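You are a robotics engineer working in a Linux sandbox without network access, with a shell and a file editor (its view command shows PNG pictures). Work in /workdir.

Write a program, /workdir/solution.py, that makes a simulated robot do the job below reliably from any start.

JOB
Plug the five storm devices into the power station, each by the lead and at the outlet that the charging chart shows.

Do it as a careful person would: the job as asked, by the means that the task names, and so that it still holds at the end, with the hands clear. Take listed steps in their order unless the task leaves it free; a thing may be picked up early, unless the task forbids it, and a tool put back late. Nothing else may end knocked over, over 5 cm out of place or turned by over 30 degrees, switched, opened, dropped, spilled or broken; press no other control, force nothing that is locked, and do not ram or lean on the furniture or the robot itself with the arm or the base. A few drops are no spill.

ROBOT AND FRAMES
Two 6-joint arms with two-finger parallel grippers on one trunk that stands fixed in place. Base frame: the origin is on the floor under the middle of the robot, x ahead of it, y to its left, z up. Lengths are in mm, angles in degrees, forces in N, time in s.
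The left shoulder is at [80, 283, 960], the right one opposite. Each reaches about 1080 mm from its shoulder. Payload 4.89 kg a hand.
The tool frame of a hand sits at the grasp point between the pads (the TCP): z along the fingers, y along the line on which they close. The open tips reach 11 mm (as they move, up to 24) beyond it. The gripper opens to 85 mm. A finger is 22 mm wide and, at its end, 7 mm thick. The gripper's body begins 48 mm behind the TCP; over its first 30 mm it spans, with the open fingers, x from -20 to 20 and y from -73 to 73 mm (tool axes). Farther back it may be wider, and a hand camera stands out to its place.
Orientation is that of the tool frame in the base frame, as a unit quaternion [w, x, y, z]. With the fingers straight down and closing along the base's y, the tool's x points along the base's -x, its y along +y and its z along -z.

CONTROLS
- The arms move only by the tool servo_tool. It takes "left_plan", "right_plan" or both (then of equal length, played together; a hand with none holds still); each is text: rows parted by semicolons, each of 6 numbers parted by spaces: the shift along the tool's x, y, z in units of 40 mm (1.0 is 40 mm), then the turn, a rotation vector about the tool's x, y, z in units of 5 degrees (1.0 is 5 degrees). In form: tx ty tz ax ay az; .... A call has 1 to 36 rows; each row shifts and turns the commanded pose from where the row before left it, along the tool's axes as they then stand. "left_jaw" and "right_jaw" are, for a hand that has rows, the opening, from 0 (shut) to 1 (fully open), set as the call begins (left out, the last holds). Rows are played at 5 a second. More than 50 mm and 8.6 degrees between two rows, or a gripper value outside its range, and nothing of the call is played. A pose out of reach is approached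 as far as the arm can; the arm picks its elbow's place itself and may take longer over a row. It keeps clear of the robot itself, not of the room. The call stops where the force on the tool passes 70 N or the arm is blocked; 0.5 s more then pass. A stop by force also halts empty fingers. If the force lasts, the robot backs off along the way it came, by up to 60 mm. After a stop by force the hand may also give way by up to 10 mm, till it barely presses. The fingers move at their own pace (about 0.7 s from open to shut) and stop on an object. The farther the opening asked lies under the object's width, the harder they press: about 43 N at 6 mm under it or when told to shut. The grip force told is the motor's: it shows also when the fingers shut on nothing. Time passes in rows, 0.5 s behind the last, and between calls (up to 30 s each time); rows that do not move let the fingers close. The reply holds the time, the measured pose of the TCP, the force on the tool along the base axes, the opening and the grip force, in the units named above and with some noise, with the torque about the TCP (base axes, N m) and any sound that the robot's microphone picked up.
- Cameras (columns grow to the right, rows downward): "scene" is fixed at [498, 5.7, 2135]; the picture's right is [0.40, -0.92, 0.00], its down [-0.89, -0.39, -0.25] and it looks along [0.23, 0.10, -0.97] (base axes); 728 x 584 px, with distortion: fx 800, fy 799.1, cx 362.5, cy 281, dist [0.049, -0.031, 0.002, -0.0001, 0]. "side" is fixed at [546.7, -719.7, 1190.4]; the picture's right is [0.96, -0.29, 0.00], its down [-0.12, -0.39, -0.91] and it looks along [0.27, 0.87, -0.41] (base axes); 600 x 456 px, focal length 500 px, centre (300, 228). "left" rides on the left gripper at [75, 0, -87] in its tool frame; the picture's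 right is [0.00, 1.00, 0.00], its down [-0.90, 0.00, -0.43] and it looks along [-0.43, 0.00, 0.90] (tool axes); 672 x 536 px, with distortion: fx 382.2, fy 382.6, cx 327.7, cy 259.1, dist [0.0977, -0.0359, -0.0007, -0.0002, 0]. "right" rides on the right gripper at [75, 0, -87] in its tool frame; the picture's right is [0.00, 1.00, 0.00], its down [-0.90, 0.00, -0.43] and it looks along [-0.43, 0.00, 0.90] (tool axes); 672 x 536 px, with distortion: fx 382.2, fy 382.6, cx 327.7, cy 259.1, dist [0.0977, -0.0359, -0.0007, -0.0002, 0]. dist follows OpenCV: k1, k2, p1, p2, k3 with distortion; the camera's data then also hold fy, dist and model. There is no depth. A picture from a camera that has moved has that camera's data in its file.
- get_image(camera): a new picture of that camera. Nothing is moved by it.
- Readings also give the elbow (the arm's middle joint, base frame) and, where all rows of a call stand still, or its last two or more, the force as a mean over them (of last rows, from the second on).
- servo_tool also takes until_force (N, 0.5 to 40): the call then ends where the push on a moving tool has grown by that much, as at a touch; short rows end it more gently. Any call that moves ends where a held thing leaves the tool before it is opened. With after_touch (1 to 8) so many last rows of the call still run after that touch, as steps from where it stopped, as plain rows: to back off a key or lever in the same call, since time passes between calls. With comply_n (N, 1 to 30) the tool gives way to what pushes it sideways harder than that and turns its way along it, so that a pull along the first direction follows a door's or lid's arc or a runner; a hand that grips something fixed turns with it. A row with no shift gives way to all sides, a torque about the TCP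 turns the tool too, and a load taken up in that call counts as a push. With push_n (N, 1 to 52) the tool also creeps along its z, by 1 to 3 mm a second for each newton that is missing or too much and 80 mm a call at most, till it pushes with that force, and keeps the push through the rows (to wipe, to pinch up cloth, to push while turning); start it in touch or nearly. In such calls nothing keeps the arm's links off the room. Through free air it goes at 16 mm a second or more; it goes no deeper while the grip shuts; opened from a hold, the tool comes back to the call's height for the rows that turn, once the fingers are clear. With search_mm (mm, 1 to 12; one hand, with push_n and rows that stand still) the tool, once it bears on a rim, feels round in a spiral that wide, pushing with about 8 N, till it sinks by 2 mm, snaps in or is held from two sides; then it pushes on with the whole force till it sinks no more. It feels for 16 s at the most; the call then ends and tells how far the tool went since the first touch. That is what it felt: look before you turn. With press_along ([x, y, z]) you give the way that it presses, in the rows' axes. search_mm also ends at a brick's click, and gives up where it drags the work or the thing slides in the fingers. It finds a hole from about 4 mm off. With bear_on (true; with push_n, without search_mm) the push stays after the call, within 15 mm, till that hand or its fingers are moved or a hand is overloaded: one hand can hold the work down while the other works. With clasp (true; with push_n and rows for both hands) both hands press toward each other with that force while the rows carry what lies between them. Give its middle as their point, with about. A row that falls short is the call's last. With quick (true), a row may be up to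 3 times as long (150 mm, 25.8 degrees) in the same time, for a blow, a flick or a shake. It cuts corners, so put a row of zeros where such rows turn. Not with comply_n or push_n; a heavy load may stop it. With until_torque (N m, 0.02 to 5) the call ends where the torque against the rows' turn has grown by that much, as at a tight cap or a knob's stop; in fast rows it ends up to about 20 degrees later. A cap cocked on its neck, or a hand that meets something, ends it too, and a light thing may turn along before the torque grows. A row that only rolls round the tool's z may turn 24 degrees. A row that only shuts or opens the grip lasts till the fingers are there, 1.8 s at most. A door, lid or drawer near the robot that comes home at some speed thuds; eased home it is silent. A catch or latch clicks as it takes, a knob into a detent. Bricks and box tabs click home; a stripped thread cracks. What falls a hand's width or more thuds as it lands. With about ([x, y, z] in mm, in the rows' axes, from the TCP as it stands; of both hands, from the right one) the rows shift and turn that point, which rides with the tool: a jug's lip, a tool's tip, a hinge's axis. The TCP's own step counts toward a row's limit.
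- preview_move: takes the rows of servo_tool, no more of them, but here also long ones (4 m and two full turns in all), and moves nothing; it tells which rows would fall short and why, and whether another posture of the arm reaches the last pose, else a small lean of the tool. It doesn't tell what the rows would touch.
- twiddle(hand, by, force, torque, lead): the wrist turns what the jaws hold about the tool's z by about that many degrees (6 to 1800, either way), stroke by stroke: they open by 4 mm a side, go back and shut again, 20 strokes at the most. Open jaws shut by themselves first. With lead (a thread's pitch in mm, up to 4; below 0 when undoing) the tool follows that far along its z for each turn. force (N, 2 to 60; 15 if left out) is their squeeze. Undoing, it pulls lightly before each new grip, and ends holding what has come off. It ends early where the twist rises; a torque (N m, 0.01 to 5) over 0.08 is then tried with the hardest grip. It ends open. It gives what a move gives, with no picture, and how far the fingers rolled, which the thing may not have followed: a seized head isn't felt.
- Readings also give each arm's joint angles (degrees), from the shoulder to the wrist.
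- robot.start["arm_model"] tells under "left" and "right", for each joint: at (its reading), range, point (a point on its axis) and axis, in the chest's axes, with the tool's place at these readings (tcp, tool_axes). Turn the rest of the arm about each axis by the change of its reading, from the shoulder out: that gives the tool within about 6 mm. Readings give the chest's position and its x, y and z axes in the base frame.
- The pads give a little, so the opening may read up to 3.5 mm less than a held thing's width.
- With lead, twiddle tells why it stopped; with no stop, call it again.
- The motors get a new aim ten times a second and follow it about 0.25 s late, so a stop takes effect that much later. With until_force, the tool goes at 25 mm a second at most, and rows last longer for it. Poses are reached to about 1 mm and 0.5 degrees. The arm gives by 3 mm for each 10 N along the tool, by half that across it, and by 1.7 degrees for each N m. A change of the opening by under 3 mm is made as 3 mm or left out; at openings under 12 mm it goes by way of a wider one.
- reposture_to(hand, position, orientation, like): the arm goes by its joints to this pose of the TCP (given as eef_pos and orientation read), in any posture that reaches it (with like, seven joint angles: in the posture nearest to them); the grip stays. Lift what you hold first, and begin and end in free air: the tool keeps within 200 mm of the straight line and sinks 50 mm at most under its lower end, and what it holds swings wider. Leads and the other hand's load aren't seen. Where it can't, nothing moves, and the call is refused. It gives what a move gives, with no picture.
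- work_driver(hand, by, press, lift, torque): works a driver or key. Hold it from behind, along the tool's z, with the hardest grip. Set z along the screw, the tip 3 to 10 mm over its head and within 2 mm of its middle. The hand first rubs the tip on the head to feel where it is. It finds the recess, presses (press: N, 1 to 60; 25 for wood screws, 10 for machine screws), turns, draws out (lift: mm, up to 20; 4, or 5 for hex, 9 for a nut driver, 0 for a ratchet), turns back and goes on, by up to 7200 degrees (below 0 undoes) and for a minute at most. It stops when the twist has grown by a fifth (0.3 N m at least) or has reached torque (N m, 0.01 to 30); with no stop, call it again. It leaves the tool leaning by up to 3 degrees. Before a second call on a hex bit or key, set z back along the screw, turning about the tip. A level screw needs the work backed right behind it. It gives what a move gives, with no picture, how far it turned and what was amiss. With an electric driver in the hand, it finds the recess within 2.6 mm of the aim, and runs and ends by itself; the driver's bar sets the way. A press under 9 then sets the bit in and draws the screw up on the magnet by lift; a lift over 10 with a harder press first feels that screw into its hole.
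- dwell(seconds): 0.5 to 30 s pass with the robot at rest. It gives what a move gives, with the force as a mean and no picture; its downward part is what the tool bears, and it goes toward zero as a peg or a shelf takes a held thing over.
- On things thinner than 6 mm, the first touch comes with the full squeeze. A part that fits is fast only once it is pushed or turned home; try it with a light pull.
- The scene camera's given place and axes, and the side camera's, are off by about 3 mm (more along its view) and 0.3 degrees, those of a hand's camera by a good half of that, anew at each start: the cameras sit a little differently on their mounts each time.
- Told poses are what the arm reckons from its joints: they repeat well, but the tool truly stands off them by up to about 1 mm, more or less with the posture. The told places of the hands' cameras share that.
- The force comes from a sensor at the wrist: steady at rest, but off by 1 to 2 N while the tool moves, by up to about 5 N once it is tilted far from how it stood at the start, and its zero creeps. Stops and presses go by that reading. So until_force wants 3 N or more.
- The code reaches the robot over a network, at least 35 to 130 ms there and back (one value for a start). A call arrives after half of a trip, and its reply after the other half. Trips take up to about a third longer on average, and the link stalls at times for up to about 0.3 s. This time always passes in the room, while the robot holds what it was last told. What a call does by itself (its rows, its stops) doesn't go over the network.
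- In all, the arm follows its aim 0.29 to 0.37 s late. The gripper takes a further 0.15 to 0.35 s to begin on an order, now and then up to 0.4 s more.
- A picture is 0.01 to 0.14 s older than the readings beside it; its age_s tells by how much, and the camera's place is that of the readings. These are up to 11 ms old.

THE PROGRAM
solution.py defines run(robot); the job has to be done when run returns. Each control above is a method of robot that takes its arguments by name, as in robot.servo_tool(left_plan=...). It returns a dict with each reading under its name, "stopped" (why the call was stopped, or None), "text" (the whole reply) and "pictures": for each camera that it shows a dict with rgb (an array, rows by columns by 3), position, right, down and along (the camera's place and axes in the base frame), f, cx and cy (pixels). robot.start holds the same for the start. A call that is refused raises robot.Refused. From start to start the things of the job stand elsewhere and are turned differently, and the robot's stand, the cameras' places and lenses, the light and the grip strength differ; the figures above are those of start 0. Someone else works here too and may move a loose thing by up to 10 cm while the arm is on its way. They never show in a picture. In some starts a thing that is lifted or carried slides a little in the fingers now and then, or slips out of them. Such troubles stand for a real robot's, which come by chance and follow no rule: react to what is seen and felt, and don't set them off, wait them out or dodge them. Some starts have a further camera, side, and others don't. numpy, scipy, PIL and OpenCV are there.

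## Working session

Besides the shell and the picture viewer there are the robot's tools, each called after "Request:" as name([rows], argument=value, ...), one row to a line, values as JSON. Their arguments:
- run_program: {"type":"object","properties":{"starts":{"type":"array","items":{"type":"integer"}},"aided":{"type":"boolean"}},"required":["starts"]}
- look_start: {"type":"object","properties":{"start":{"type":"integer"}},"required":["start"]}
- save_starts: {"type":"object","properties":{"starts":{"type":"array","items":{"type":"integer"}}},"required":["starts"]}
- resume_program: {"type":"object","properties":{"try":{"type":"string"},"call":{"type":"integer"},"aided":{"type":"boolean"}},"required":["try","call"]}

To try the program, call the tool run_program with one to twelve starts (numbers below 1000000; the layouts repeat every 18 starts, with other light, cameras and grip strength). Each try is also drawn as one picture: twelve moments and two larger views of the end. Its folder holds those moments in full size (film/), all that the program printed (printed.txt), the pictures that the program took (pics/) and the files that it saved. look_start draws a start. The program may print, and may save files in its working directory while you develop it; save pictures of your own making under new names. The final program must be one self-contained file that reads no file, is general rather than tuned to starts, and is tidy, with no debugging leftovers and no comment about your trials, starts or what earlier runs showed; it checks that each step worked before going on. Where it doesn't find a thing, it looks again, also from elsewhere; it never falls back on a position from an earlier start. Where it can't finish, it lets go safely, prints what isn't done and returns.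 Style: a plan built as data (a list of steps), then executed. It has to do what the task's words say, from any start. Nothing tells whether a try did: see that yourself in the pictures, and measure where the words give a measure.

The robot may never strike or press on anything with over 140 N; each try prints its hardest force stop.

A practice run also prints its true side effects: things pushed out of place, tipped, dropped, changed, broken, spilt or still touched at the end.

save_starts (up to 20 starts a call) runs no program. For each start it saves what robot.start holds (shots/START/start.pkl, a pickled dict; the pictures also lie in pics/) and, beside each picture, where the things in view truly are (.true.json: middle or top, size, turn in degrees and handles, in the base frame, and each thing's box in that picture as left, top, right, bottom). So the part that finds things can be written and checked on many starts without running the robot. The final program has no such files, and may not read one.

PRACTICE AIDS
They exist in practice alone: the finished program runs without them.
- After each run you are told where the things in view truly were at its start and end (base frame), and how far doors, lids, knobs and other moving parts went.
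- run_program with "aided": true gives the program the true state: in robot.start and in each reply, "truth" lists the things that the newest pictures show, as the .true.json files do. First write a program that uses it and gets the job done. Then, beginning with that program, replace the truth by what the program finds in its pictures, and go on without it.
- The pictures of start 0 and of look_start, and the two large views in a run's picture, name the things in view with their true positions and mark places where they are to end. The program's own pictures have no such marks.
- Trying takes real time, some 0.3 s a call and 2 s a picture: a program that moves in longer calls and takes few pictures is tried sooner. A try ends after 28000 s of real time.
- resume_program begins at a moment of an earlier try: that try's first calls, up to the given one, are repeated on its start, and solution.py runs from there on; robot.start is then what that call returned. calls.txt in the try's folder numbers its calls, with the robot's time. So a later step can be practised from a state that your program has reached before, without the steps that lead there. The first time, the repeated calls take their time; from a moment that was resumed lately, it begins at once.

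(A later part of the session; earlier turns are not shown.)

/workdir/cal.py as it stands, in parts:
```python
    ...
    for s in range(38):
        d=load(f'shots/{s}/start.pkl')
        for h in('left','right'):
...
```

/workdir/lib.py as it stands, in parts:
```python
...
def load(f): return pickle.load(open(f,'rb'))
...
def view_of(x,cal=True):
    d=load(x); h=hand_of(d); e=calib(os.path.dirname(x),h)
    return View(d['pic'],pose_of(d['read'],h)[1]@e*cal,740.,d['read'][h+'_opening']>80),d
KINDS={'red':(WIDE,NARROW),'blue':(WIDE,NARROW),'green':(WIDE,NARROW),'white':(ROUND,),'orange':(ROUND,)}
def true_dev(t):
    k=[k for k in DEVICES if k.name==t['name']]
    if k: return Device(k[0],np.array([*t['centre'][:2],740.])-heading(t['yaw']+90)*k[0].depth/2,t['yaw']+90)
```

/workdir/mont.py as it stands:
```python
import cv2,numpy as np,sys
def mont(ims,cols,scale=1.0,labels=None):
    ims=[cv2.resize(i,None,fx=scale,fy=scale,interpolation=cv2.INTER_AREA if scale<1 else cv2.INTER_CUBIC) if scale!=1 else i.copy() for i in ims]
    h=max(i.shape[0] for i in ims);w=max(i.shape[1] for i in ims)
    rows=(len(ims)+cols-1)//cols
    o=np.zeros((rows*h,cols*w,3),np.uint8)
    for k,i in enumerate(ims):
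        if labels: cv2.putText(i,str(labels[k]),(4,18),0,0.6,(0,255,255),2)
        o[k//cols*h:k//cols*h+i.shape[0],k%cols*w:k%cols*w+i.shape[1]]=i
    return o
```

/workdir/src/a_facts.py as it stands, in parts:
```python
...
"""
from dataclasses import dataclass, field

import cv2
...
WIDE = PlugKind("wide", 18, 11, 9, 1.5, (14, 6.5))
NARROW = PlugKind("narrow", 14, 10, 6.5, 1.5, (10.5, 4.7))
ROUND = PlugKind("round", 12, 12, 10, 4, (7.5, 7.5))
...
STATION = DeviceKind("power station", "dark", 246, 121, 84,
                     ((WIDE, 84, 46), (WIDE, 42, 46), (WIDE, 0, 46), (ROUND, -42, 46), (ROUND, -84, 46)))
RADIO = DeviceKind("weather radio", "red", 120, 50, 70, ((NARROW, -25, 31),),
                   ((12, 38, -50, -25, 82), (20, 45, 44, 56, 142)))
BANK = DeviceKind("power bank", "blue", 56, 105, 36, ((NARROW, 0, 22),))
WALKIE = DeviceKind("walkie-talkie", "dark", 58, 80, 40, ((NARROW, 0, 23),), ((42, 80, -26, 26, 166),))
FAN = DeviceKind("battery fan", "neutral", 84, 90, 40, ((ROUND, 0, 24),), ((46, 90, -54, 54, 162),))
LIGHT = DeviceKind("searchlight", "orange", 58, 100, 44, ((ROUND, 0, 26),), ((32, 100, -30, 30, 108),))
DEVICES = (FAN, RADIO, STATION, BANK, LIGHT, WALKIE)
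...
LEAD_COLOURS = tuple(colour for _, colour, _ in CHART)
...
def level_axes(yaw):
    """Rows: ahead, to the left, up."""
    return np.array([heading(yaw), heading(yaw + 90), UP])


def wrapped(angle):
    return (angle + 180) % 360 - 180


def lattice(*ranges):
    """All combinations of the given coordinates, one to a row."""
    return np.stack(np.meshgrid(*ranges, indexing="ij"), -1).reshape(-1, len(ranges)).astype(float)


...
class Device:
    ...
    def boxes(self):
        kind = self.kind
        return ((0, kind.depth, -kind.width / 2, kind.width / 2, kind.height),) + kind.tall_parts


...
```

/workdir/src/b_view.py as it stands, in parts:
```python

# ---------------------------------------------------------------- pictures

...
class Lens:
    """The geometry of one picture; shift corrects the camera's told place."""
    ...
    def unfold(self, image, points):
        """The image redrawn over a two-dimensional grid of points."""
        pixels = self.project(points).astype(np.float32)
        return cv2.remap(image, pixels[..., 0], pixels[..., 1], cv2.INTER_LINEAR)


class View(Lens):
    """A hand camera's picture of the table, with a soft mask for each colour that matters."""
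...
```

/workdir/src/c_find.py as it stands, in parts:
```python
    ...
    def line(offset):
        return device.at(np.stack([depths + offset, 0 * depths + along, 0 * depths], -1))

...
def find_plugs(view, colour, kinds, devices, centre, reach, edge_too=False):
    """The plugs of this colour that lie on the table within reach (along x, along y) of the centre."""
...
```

View /workdir/v/a.png

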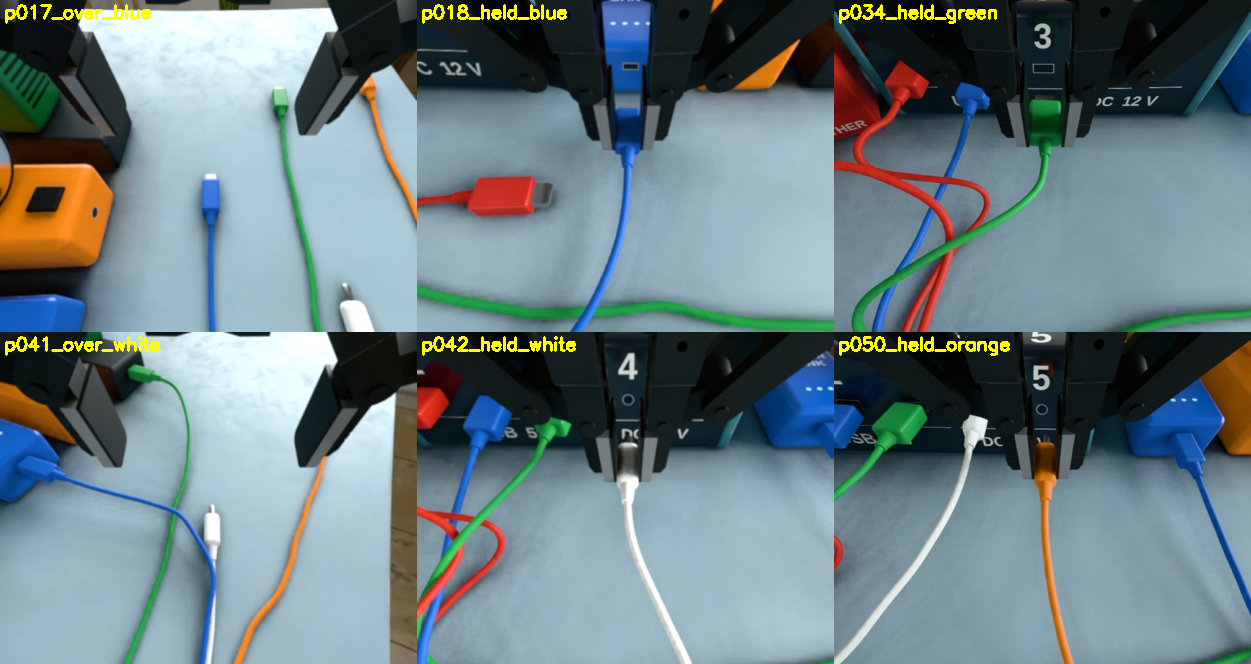

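```bash
cd /workdir && cat > t_top.py <<'E'
from lib import *
import json,sys
ims=[];lab=[]
for s in (1,3,7,10,12,16):
    st=load(f'shots/{s}/start.pkl'); p=st['pictures']['scene']; L=Lens(p)
    xs,ys=np.arange(1040,830,-1.),np.arange(450,-480,-1.)
    pl=np.stack(np.meshgrid(xs,ys,760.,indexing='ij'),-1)[:,:,0]
    im=L.unfold(p['rgb'],pl)[...,::-1].copy()
    for y in range(-450,451,50): cv2.line(im,(450-y,0),(450-y,8),(0,0,255),1); cv2.putText(im,str(y),(450-y-12,20),0,0.35,(0,0,255),1)
    ims.append(im);lab.append(str(s))
cv2.imwrite('v/a.png',cv2.resize(np.vstack(ims[:4]),None,fx=1.35,fy=1.35))
st=load('shots/1/start.pkl'); print(st.keys()); print(json.dumps(st['arm_model']['left']))
E
python t_top.py
```

```text
dict_keys(['stopped', 'text', 't', 'left_eef_pos', 'left_orientation', 'left_wrist_force', 'left_torque', 'left_opening', 'left_grasp_force', 'left_joint angles', 'left_elbow', 'right_eef_pos', 'right_orientation', 'right_wrist_force', 'right_torque', 'right_opening', 'right_grasp_force', 'right_joint angles', 'right_elbow', 'chest position', 'chest axes', 'pictures', 'arm_model'])
{"at": [10.05, 14.74, 0.0, 79.47, 94.19, 89.99, 10.0], "range": [[-170.0, 170.0], [-95.0, 112.0], [0.0, 0.0], [2.0, 164.0], [-66.0, 273.0], [-170.0, 170.0], [-175.0, 175.0]], "point": [[60.0, 420.0, 0.0], [35.9, 284.1, 0.0], [35.9, 284.1, 0.0], [165.2, 394.2, 411.0], [550.2, 326.0, 382.2], [528.0, 201.0, 382.2], [626.5, 183.5, 282.2]], "axis": [[0.0, 0.0, -1.0], [0.1745, 0.9847, 0.0], [0.0, 0.0, 0.0], [0.1745, 0.9847, 0.0], [-0.1745, -0.9847, 0.0], [0.9847, -0.1745, -0.0003], [0.0003, 0.0001, 1.0]], "slides": [false, false, false, false, false, false, false], "tcp": [626.4, 183.5, 140.2], "tool_axes": [[-1.0, 0.0009, 0.0003], [0.0009, 1.0, -0.0001], [-0.0003, -0.0001, -1.0]]}
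```

View /workdir/v/a.png

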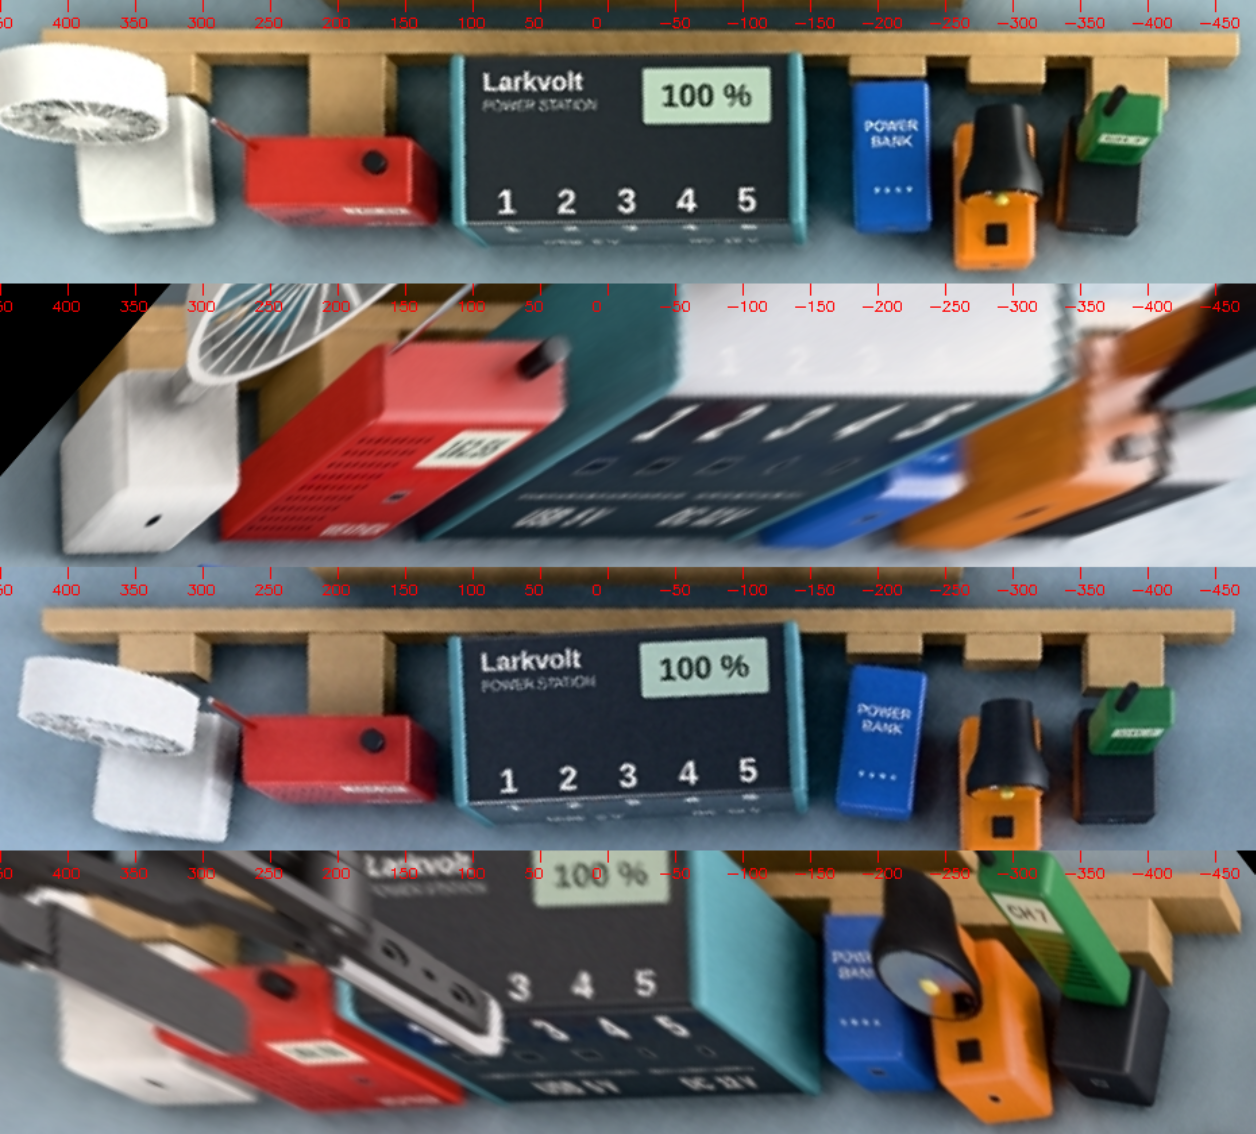

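```bash
cd /workdir && cat > t_lay.py <<'E'
from lib import *
import json
for s in range(18):
    T={}
    for ss in (s,s+18,s+36):
        for f in glob.glob(f'shots/{ss}/pics/*.true.json')+glob.glob(f'shots/{ss}/*.true.json'):
            j=json.load(open(f)); j=j if isinstance(j,list) else j.get('things',j)
            for t in j: T[(t['name'],t['centre'][1] if 'plug' in t['name'] else 0)]=t
        if T: break
    D={t['name']:true_dev(t) for t in T.values() if true_dev(t)}
    off=np.array({0:(0,100),6:(0,100),15:(50,110)}.get(s,(0,0)))
    print(s,' '.join(f"{k.name.split()[-1][:4]} "+(f"{D[k.name].foot[0]-870-off[0]:.0f},{D[k.name].foot[1]-off[1]:.0f},{D[k.name].yaw:.0f}" if k.name in D else '?') for k in DEVICES))
    print('    ',' '.join(f"{t['name'][0]}{t['name'].split()[1][0]}({t['centre'][0]:.0f},{t['centre'][1]:.0f},{t['centre'][2]-740:.0f};{wrapped(t['yaw']+90):.0f})" for t in sorted(T.values(),key=lambda t:t['name']) if 'plug' in t['name']))
E
python t_lay.py
```

```text
0 fan ? radi -17,188,-4 stat ? bank ? sear ? walk ?
     bn(828,-187,5;-90) bw(825,355,5;90) gn(731,-246,5;-87) gw(701,355,5;93) or(656,188,6;90) or(656,-256,6;-90) rn(745,417,5;93) rw(772,-64,5;-86) wr(771,-136,6;-79) wr(666,446,6;96)
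1 fan ? radi 0,195,0 stat ? bank ? sear ? walk ?
     bn(795,-301,5;-91) bw(802,241,5;89) gn(721,-412,5;-94) gw(766,186,5;86) or(678,7,6;83) or(628,-433,6;-97) rn(654,313,5;94) rw(782,-142,5;-89) wr(712,-217,6;-89) wr(698,380,6;100)
2 fan ? radi -19,176,-7 stat ? bank ? sear ? walk ?
     bn(772,-326,6;-111) bw(813,212,5;88) gn(815,-515,5;-85) gw(780,81,8;83) or(628,37,6;98) or(690,-399,6;-89) rn(704,351,5;100) rw(795,-119,7;-85) wr(637,-305,6;-104) wr(759,279,6;89)
3 fan ? radi ? stat ? bank ? sear ? walk ?
     bn(801,-270,5;-90) bw(833,270,5;80) gn(782,-334,5;-78) gw(652,253,5;102) or(635,15,6;94) or(666,-428,6;-86) rn(807,358,5;89) rw(772,-122,5;-92) wr(723,-311,6;-68) wr(725,276,6;88)
4 fan ? radi ? stat ? bank ? sear -20,-290,-2 walk ?
     bn(813,-327,5;-90) bw(814,214,5;90) gn(778,-309,5;-88) gw(749,291,7;95) or(631,19,6;98) or(696,-419,6;-81) rn(751,420,5;95) rw(793,-59,5;-85) wr(616,-341,6;-95) wr(694,251,6;83)
5 fan ? radi ? stat ? bank ? sear -11,-291,0 walk ?
     bn(816,-406,5;-91) bw(828,135,5;89) gn(769,-422,5;-84) gw(706,171,5;97) or(638,-7,6;96) or(687,-448,6;-84) rn(799,364,5;88) rw(779,-118,5;-92) wr(724,-348,6;-95) wr(770,253,6;86)
6 fan ? radi ? stat ? bank ? sear ? walk ?
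     bn(810,-326,5;-91) bw(823,215,5;89) gn(763,-253,5;-95) gw(807,344,5;88) or(637,161,6;86) or(607,-282,6;-94) rn(792,440,5;89) rw(809,-36,8;-79) wr(734,-174,6;-84) wr(670,426,6;96)
7 fan ? radi ? stat ? bank ? sear -43,-289,1 walk ?
     bn(795,-393,5;-92) bw(812,148,5;88) gn(794,-472,5;-80) gw(701,119,5;99) or(775,56,6;83) or(707,-376,6;-92) rn(791,322,5;88) rw(776,-160,5;-92) wr(642,-298,6;-95) wr(692,303,6;85)
8 fan -50,323,0 radi ? stat ? bank ? sear ? walk ?
     bn(792,-406,5;-93) bw(817,135,5;87) gn(754,-307,5;-84) gw(691,292,5;96) or(661,70,6;97) or(713,-371,6;-83) rn(696,355,5;99) rw(775,-121,5;-81) wr(729,-228,6;-80) wr(626,367,6;100)
9 fan ? radi -17,182,0 stat ? bank ? sear ? walk ?
     bn(723,-318,5;-102) bw(834,209,6;78) gn(836,-493,5;-84) gw(771,105,5;90) or(613,85,6;99) or(680,-353,6;-81) rn(834,388,5;83) rw(769,-80,6;-119) wr(718,-176,6;-88) wr(695,428,6;92)
10 fan ? radi -14,191,3 stat ? bank ? sear ? walk ?
     bn(781,-373,6;-101) bw(809,168,5;88) gn(735,-370,5;-90) gw(745,227,5;87) or(692,-26,6;100) or(820,-449,6;-77) rn(792,320,5;90) rw(767,-160,5;-99) wr(618,-319,6;-97) wr(689,281,6;83)
11 fan -44,332,1 radi ? stat ? bank ? sear ? walk ?
     bn(798,-292,5;-79) bw(696,240,6;104) gn(856,-531,5;-81) gw(764,63,5;99) or(647,30,6;99) or(717,-408,6;-81) rn(783,415,5;90) rw(774,-67,7;-93) wr(665,-238,6;-94) wr(720,363,6;85)
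12 fan ? radi ? stat ? bank ? sear ? walk ?
     bn(781,-333,5;-95) bw(819,205,5;86) gn(834,-408,5;-83) gw(764,189,8;100) or(626,48,6;93) or(653,-395,6;-85) rn(775,365,5;90) rw(772,-117,5;-90) wr(650,-245,6;-94) wr(708,356,6;84)
13 fan -31,321,18 radi ? stat ? bank ? sear ? walk ?
     bn(834,-361,5;-88) bw(815,181,5;92) gn(743,-285,5;-79) gw(625,305,5;101) or(626,67,6;98) or(684,-373,6;-82) rn(766,408,5;67) rw(785,-37,5;-111) wr(726,-124,6;-100) wr(830,471,6;80)
14 fan ? radi ? stat ? bank ? sear ? walk -14,-363,-5
     bn(828,-299,5;-89) bw(819,243,5;91) gn(776,-470,5;-88) gw(762,122,5;102) or(699,127,6;103) or(790,-304,6;-81) rn(692,327,5;101) rw(801,-143,6;-71) wr(724,-203,6;-85) wr(672,396,6;95)
15 fan ? radi ? stat ? bank ? sear ? walk ?
     bn(870,-211,5;-90) bw(872,330,5;90) gn(812,-212,5;-89) gw(797,389,5;91) or(705,308,6;94) or(774,-129,6;-81) rn(853,539,5;88) rw(832,58,5;-92) wr(678,-153,6;-97) wr(749,442,6;83)
16 fan ? radi 0,195,0 stat ? bank ? sear ? walk ?
     bn(811,-318,5;-91) bw(820,223,5;89) gn(730,-339,5;-83) gw(659,257,6;99) or(698,13,6;94) or(707,-428,6;-88) rn(793,328,5;90) rw(792,-154,5;-90) wr(671,-281,6;-90) wr(672,321,6;95)
17 fan ? radi ? stat ? bank ? sear ? walk -22,-360,-11
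     bn(811,-377,5;-90) bw(815,165,5;90) gn(759,-444,5;-83) gw(684,153,5;97) or(670,13,6;89) or(661,-431,6;-91) rn(792,384,5;89) rw(785,-98,5;-91) wr(729,-155,6;-88) wr(756,448,6;87)
```

```bash
cd /workdir && cat > src/d_arm.py <<'E'

# ---------------------------------------------------------------- the arms

TIP = 23.5                                  # from the TCP to the ends of the nearly shut fingers
CAMERA = np.array([75, 0, -87 - TIP])       # in tool axes, from the fingers' ends
OPEN = 85
FINGERS_DOWN = np.diag([-1.0, 1.0, -1.0])


@dataclass(frozen=True)
class Pose:
    """Where the fingers end. The hand faces along yaw; tilt leans its wrist back, roll to the right."""
    tip: np.ndarray
    yaw: float = 0.0
    tilt: float = 0.0
    roll: float = 0.0

    @classmethod
    def putting(cls, local, point, yaw, tilt, roll=0.0):
        """The pose that has this point of the tool at that point of the room."""
        return cls(point - cls(np.zeros(3), yaw, tilt, roll).at(local), yaw, tilt, roll)

    @cached_property
    def axes(self):
        return Rotation.from_euler("ZXY", [self.yaw, self.roll, -self.tilt], degrees=True).as_matrix() @ FINGERS_DOWN

    @property
    def tcp(self):
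        return self.at([0, 0, -TIP])

    @property
    def angles(self):
        return np.array([self.yaw, self.tilt, self.roll])

    def at(self, local):
        return self.tip + np.asarray(local, float) @ self.axes.T

    def local(self, point):
        return (point - self.tip) @ self.axes

    def shifted(self, shift):
        return replace(self, tip=self.tip + shift)

    def drawn_back(self, distance):
        return self.shifted(-distance * self.axes[:, 2])

    def towards(self, other, part):
        return Pose(self.tip + part * (other.tip - self.tip), *(self.angles + part * (other.angles - self.angles)))


@cache
def hand_outline(opening):
    """Points on the outside of the gripper and its camera (tool axes, from the fingers' ends)."""
    half = opening / 2
    points = []
    for rise in (0, 6, 18, 30, 38, 46, 58, 70, 82, 95, 110):
        fingers = np.interp(rise, (0, 6, 30, 60), (half + 7, half + 14.5, half + 14.5, half + 31))
        links = np.interp(rise, (30, 46, 70, 95), (0, 46, 56, 66))
        long, wide = 11 if rise < 37 else 19.5, max(fingers, links)
        points.append(lattice((-long, 0, long), np.linspace(-wide, wide, 9), [-rise]))
    points.append(lattice(np.linspace(-54, 98, 12), (-28, 0, 28), (-110, -130, -150)))
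    return np.vstack(points)


def clearance(pose, opening, devices):
    """The least distance between the hand and the devices."""
    points = pose.at(hand_outline(round(opening)))
    least = np.inf
    for device in devices:
        local = (points - device.foot) @ level_axes(device.yaw).T
        for near, far, right, left, top in device.boxes():
            outside = np.maximum(np.maximum([near, right, -np.inf] - local, local - [far, left, top]), 0)
            least = min(least, np.linalg.norm(outside, axis=1).min())
    return least


class Arm:
    """One arm: the pose it is told to hold, and what it felt and heard in its last move."""

    def __init__(self, robot, side):
        self.robot, self.side = robot, side
        self.sign = 1 if side == "left" else -1
        self.reading = robot.start
        first_joint = np.array(robot.start["arm_model"][side]["point"][0])
        self.base = np.array(robot.start["chest position"]) + first_joint @ np.array(robot.start["chest axes"])
        self.pose = self.measured()
        self.mount = np.zeros(3)
        self.heard = ""

    @property
    def force(self):
        return np.array(self.reading[f"{self.side}_wrist_force"])

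    @property
    def opening(self):
        return self.reading[f"{self.side}_opening"]

    def measured(self):
        w, x, y, z = self.reading[f"{self.side}_orientation"]
        axes = Rotation.from_quat([x, y, z, w]).as_matrix()
        yaw, roll, pitch = Rotation.from_matrix(axes @ FINGERS_DOWN).as_euler("ZXY", degrees=True)
        return Pose(np.array(self.reading[f"{self.side}_eef_pos"]) + TIP * axes[:, 2], yaw, -pitch, roll)

    def spare_reach(self, pose):
        """How much farther the arm could stretch than this pose asks."""
        x, y, z = pose.at([0, 0, -TIP - 242]) - self.base
        if abs(pose.yaw - np.degrees(np.arctan2(y, x))) > 160:
            return -np.inf
        return 811 - np.hypot(np.sqrt(max(x * x + y * y - 133 ** 2, 0)) - 97, z)

    def drawn_in(self, pose):
        """The pose, brought nearer to the arm's base if it is out of reach."""
        inward = (self.base - pose.tip) * [1, 1, 0]
        short = np.clip(4 - self.spare_reach(pose), 0, 150)
        return pose.shifted(1.1 * short * inward / np.linalg.norm(inward))

    def _rows(self, poses, step):
        rows, last = [], self.pose
        for goal in poses:
            start = last
            turn = np.abs(goal.angles - start.angles).sum()
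            count = int(max(np.linalg.norm(goal.tip - start.tip) / step, turn / 8)) + 1
            for pose in (start.towards(goal, (i + 1) / count) for i in range(count)):
                twist = Rotation.from_matrix(last.axes.T @ pose.axes).as_rotvec(degrees=True)
                rows.append(np.r_[(pose.tcp - last.tcp) @ last.axes / 40, twist / 5])
                last = pose
        return rows

    def move(self, *poses, opening=None, step=45, hold=0, **options):
        """Goes through the poses and stays for hold rows. False where the move was stopped."""
        rows = self._rows(poses, step) + [np.zeros(6)] * hold
        if opening is not None:
            options[f"{self.side}_jaw"] = opening / OPEN
        self.heard = ""
        for first in range(0, len(rows), 36):
            plan = "; ".join(" ".join(f"{value:.5f}" for value in row) for row in rows[first:first + 36])
            self.reading = self.robot.servo_tool(**{f"{self.side}_plan": plan}, **options)
            self.heard += "".join(line for line in self.reading["text"].splitlines() if line.startswith("heard"))
            if self.reading["stopped"]:
                self.pose = self.measured()
                return False
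        self.pose = poses[-1] if poses else self.pose
        measured = self.measured()
        astray = np.linalg.norm(measured.tip - self.pose.tip) > 4 and np.linalg.norm(self.force) < 5
        if astray or "push_n" in options:
            self.pose = measured
        return True

    def set_fingers(self, opening):
        """Opens or shuts the fingers, and waits till they stand still."""
        self.move(opening=opening, hold=5)
        for _ in range(3):
            before = self.opening
            if abs(before - opening) < 1.5:
                break
            self.move(hold=1)
            if abs(self.opening - before) < 0.3:
                break

    def picture(self):
        return self.robot.get_image(camera=self.side)["pictures"][self.side]

    def view(self, table):
        return View(self.picture(), self.pose.axes @ self.mount, table, self.opening > OPEN - 5)
E
python - <<'E'
import re
s=open('/workdir/src/a_facts.py').read()
s=s.replace("from dataclasses import dataclass, field\n","from dataclasses import dataclass, replace\nfrom functools import cache, cached_property\n")
s=s.replace("((WIDE, 84, 46), (WIDE, 42, 46), (WIDE, 0, 46), (ROUND, -42, 46), (ROUND, -84, 46))","((WIDE, 84, 45), (WIDE, 42, 45), (WIDE, 0, 45), (ROUND, -42, 45), (ROUND, -84, 45))")
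s=s.replace("(NARROW, -25, 31)","(NARROW, -25, 29)").replace("(NARROW, 0, 22)","(NARROW, 0, 21)").replace("(NARROW, 0, 23)","(NARROW, 0, 22)").replace("(ROUND, 0, 24),), ((46","(ROUND, 0, 23),), ((46").replace("(ROUND, 0, 26)","(ROUND, 0, 25)")
open('/workdir/src/a_facts.py','w').write(s)
E
grep -n "DeviceKind(" -A1 src/a_facts.py; cat > t_over.py <<'E'
from lib import *
for run in sorted(glob.glob('runs/020*'))[:8]:
    s=run[9:]
    for x in sorted(glob.glob(run+'/p*over*.pkl')):
        v,d=view_of(x); c=x.split('_')[-1][:-4]
        c=[k for k in LEAD_COLOURS if k in x.split('/')[-1]][0]
        D=[true_dev(t) for t in d['truth'] if true_dev(t)]
        T=[t for t in d['truth'] if t['name'].startswith(c) and 'plug' in t['name']]
        if not T: continue
        t=min(T,key=lambda t:np.linalg.norm(np.array(t['centre'])-v.origin))
        P=find_plugs(v,c,KINDS[c],D,t['centre'],(60,60),True)
        if not P: s+=f' |{c} NONE'; continue
        p=P[0]; e=level_axes(t['yaw']+90)@(p.foot-t['centre'])
        s+=f" |{c[0]}{p.kind.name[0]}{'' if p.kind.name in t['name'] else '!!'}{'E' if p.on_edge else ''} z{t['centre'][2]-740:.0f} {p.fit:.2f} {e[0]:.1f},{e[1]:.1f},{wrapped(p.yaw-t['yaw']-90):.0f}"
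    print(s)
E
python t_over.py
```

```text
46:STATION = DeviceKind("power station", "dark", 246, 121, 84,
47-                     ((WIDE, 84, 45), (WIDE, 42, 45), (WIDE, 0, 45), (ROUND, -42, 45), (ROUND, -84, 45)))
48:RADIO = DeviceKind("weather radio", "red", 120, 50, 70, ((NARROW, -25, 29),),
49-                   ((12, 38, -50, -25, 82), (20, 45, 44, 56, 142)))
50:BANK = DeviceKind("power bank", "blue", 56, 105, 36, ((NARROW, 0, 21),))
51:WALKIE = DeviceKind("walkie-talkie", "dark", 58, 80, 40, ((NARROW, 0, 22),), ((42, 80, -26, 26, 166),))
52:FAN = DeviceKind("battery fan", "neutral", 84, 90, 40, ((ROUND, 0, 23),), ((46, 90, -54, 54, 162),))
53:LIGHT = DeviceKind("searchlight", "orange", 58, 100, 44, ((ROUND, 0, 25),), ((32, 100, -30, 30, 108),))
54-DEVICES = (FAN, RADIO, STATION, BANK, LIGHT, WALKIE)
start11 |rw z7 0.89 1.8,-0.8,-1 |wr z6 0.85 1.9,-1.0,0 |bn z5 0.88 2.0,-0.8,-0 |or z6 0.87 1.4,-1.2,0 |gn z5 0.88 2.5,-1.0,-0 |or z6 0.87 -0.7,-0.2,-0 |gw z5 0.89 0.4,-0.3,-1 |bw z6 0.89 0.4,0.2,-0 |wr z6 0.85 -0.5,-0.7,-0 |rn z5 0.88 1.0,-0.8,-1
start14 |rw z6 0.88 0.2,-0.1,-0 |wr z6 0.83 0.7,-0.1,0 |bn z5 0.86 1.3,-0.2,1 |or z6 0.83 0.0,0.1,1 |gn z5 0.87 1.4,0.1,0 |gw z5 0.89 0.8,-0.8,-1 |or z6 0.79 0.5,-0.7,-1 |bw z5 0.88 0.9,0.2,-0 |rn z5 0.86 2.0,-0.0,-0 |wr z6 0.85 -0.0,-0.1,-0
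start15 |rw z5 0.86 0.5,0.3,-0 |or z6 0.78 -1.2,-0.2,0 |wr z6 0.74 0.7,-0.2,0 |bn z5 0.84 1.7,-0.2,0 |gn z5 0.85 1.5,-0.5,0 |or z6 0.78 0.0,0.3,-1 |bw z5 0.87 0.6,0.3,-1 |gw z5 0.88 0.7,0.9,-0 |wr z6 0.85 -0.4,0.2,-0 |rn z5 0.85 2.1,0.2,-1
start17 |rw z5 0.85 0.4,-0.0,1 |wr z6 0.63 1.2,-0.1,1 |bn z5 0.86 1.7,-0.5,-0 |or z6 0.80 -0.9,0.1,1 |gn z5 0.86 1.3,-0.6,0 |or z6 0.72 -0.0,0.1,-0 |gw z5 0.87 1.4,-0.0,0 |bw z5 0.83 0.6,-0.2,-1 |rn z5 0.84 2.3,0.3,0 |wr z6 0.84 0.2,0.3,0
start30 |rw z5 0.87 -0.4,-1.7,-1 |wr z6 0.79 -0.3,-1.0,-0 |bn z5 0.85 0.9,-1.1,0 |or z6 0.82 -0.9,-0.9,-0 |gn z5 0.87 0.8,-0.6,0 |or z6 0.86 0.3,-0.4,-0 |gw z8 0.85 1.6,-0.0,0 |bw z5 0.89 1.4,0.5,-1 |wr z6 0.86 1.3,-0.0,0 |rn z5 0.86 2.3,-0.1,-0
start32 |rw z6 0.85 -0.1,-0.7,-0 |wr z6 0.75 1.4,-0.6,0 |bn z5 0.84 1.1,-0.8,0 |or z6 0.75 -1.2,-0.6,1 |gn z5 0.81 1.2,-0.8,-0 |gw z5 0.88 0.9,-0.8,-1 |or z6 0.78 0.4,-0.9,-0 |bw z5 0.85 0.1,-0.3,-0 |rn z5 0.85 1.5,-0.1,-0 |wr z6 0.83 -0.8,-0.2,-0
start5 |rw z5 0.86 -0.1,-0.5,-0 |wr z6 0.82 0.3,-0.7,0 |bn z5 0.86 1.7,-0.8,-0 |gn z5 0.86 1.2,-0.3,1 |or z6 0.83 -0.5,-1.0,0 |or z6 0.83 0.0,0.1,-0 |bw z5 0.88 -0.7,0.4,-1 |gw z5 0.88 0.4,0.4,-1 |wr z6 0.85 -0.3,0.0,-1 |rn z5 0.84 0.4,0.1,-1
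start9 |rw z6 0.85 0.6,-0.6,0 |wr z6 0.69 0.1,-0.9,1 |bn z5 0.85 1.2,-0.7,1 |or z6 0.81 -0.9,0.1,0 |gn z5 0.86 0.5,0.3,0 |or z6 0.74 0.4,0.1,-0 |gw z5 0.85 -0.2,0.7,-0 |bw z6 0.84 -0.4,0.6,-0 |rn z5 0.84 0.7,-0.0,0 |wr z6 0.85 -1.1,0.2,0
```

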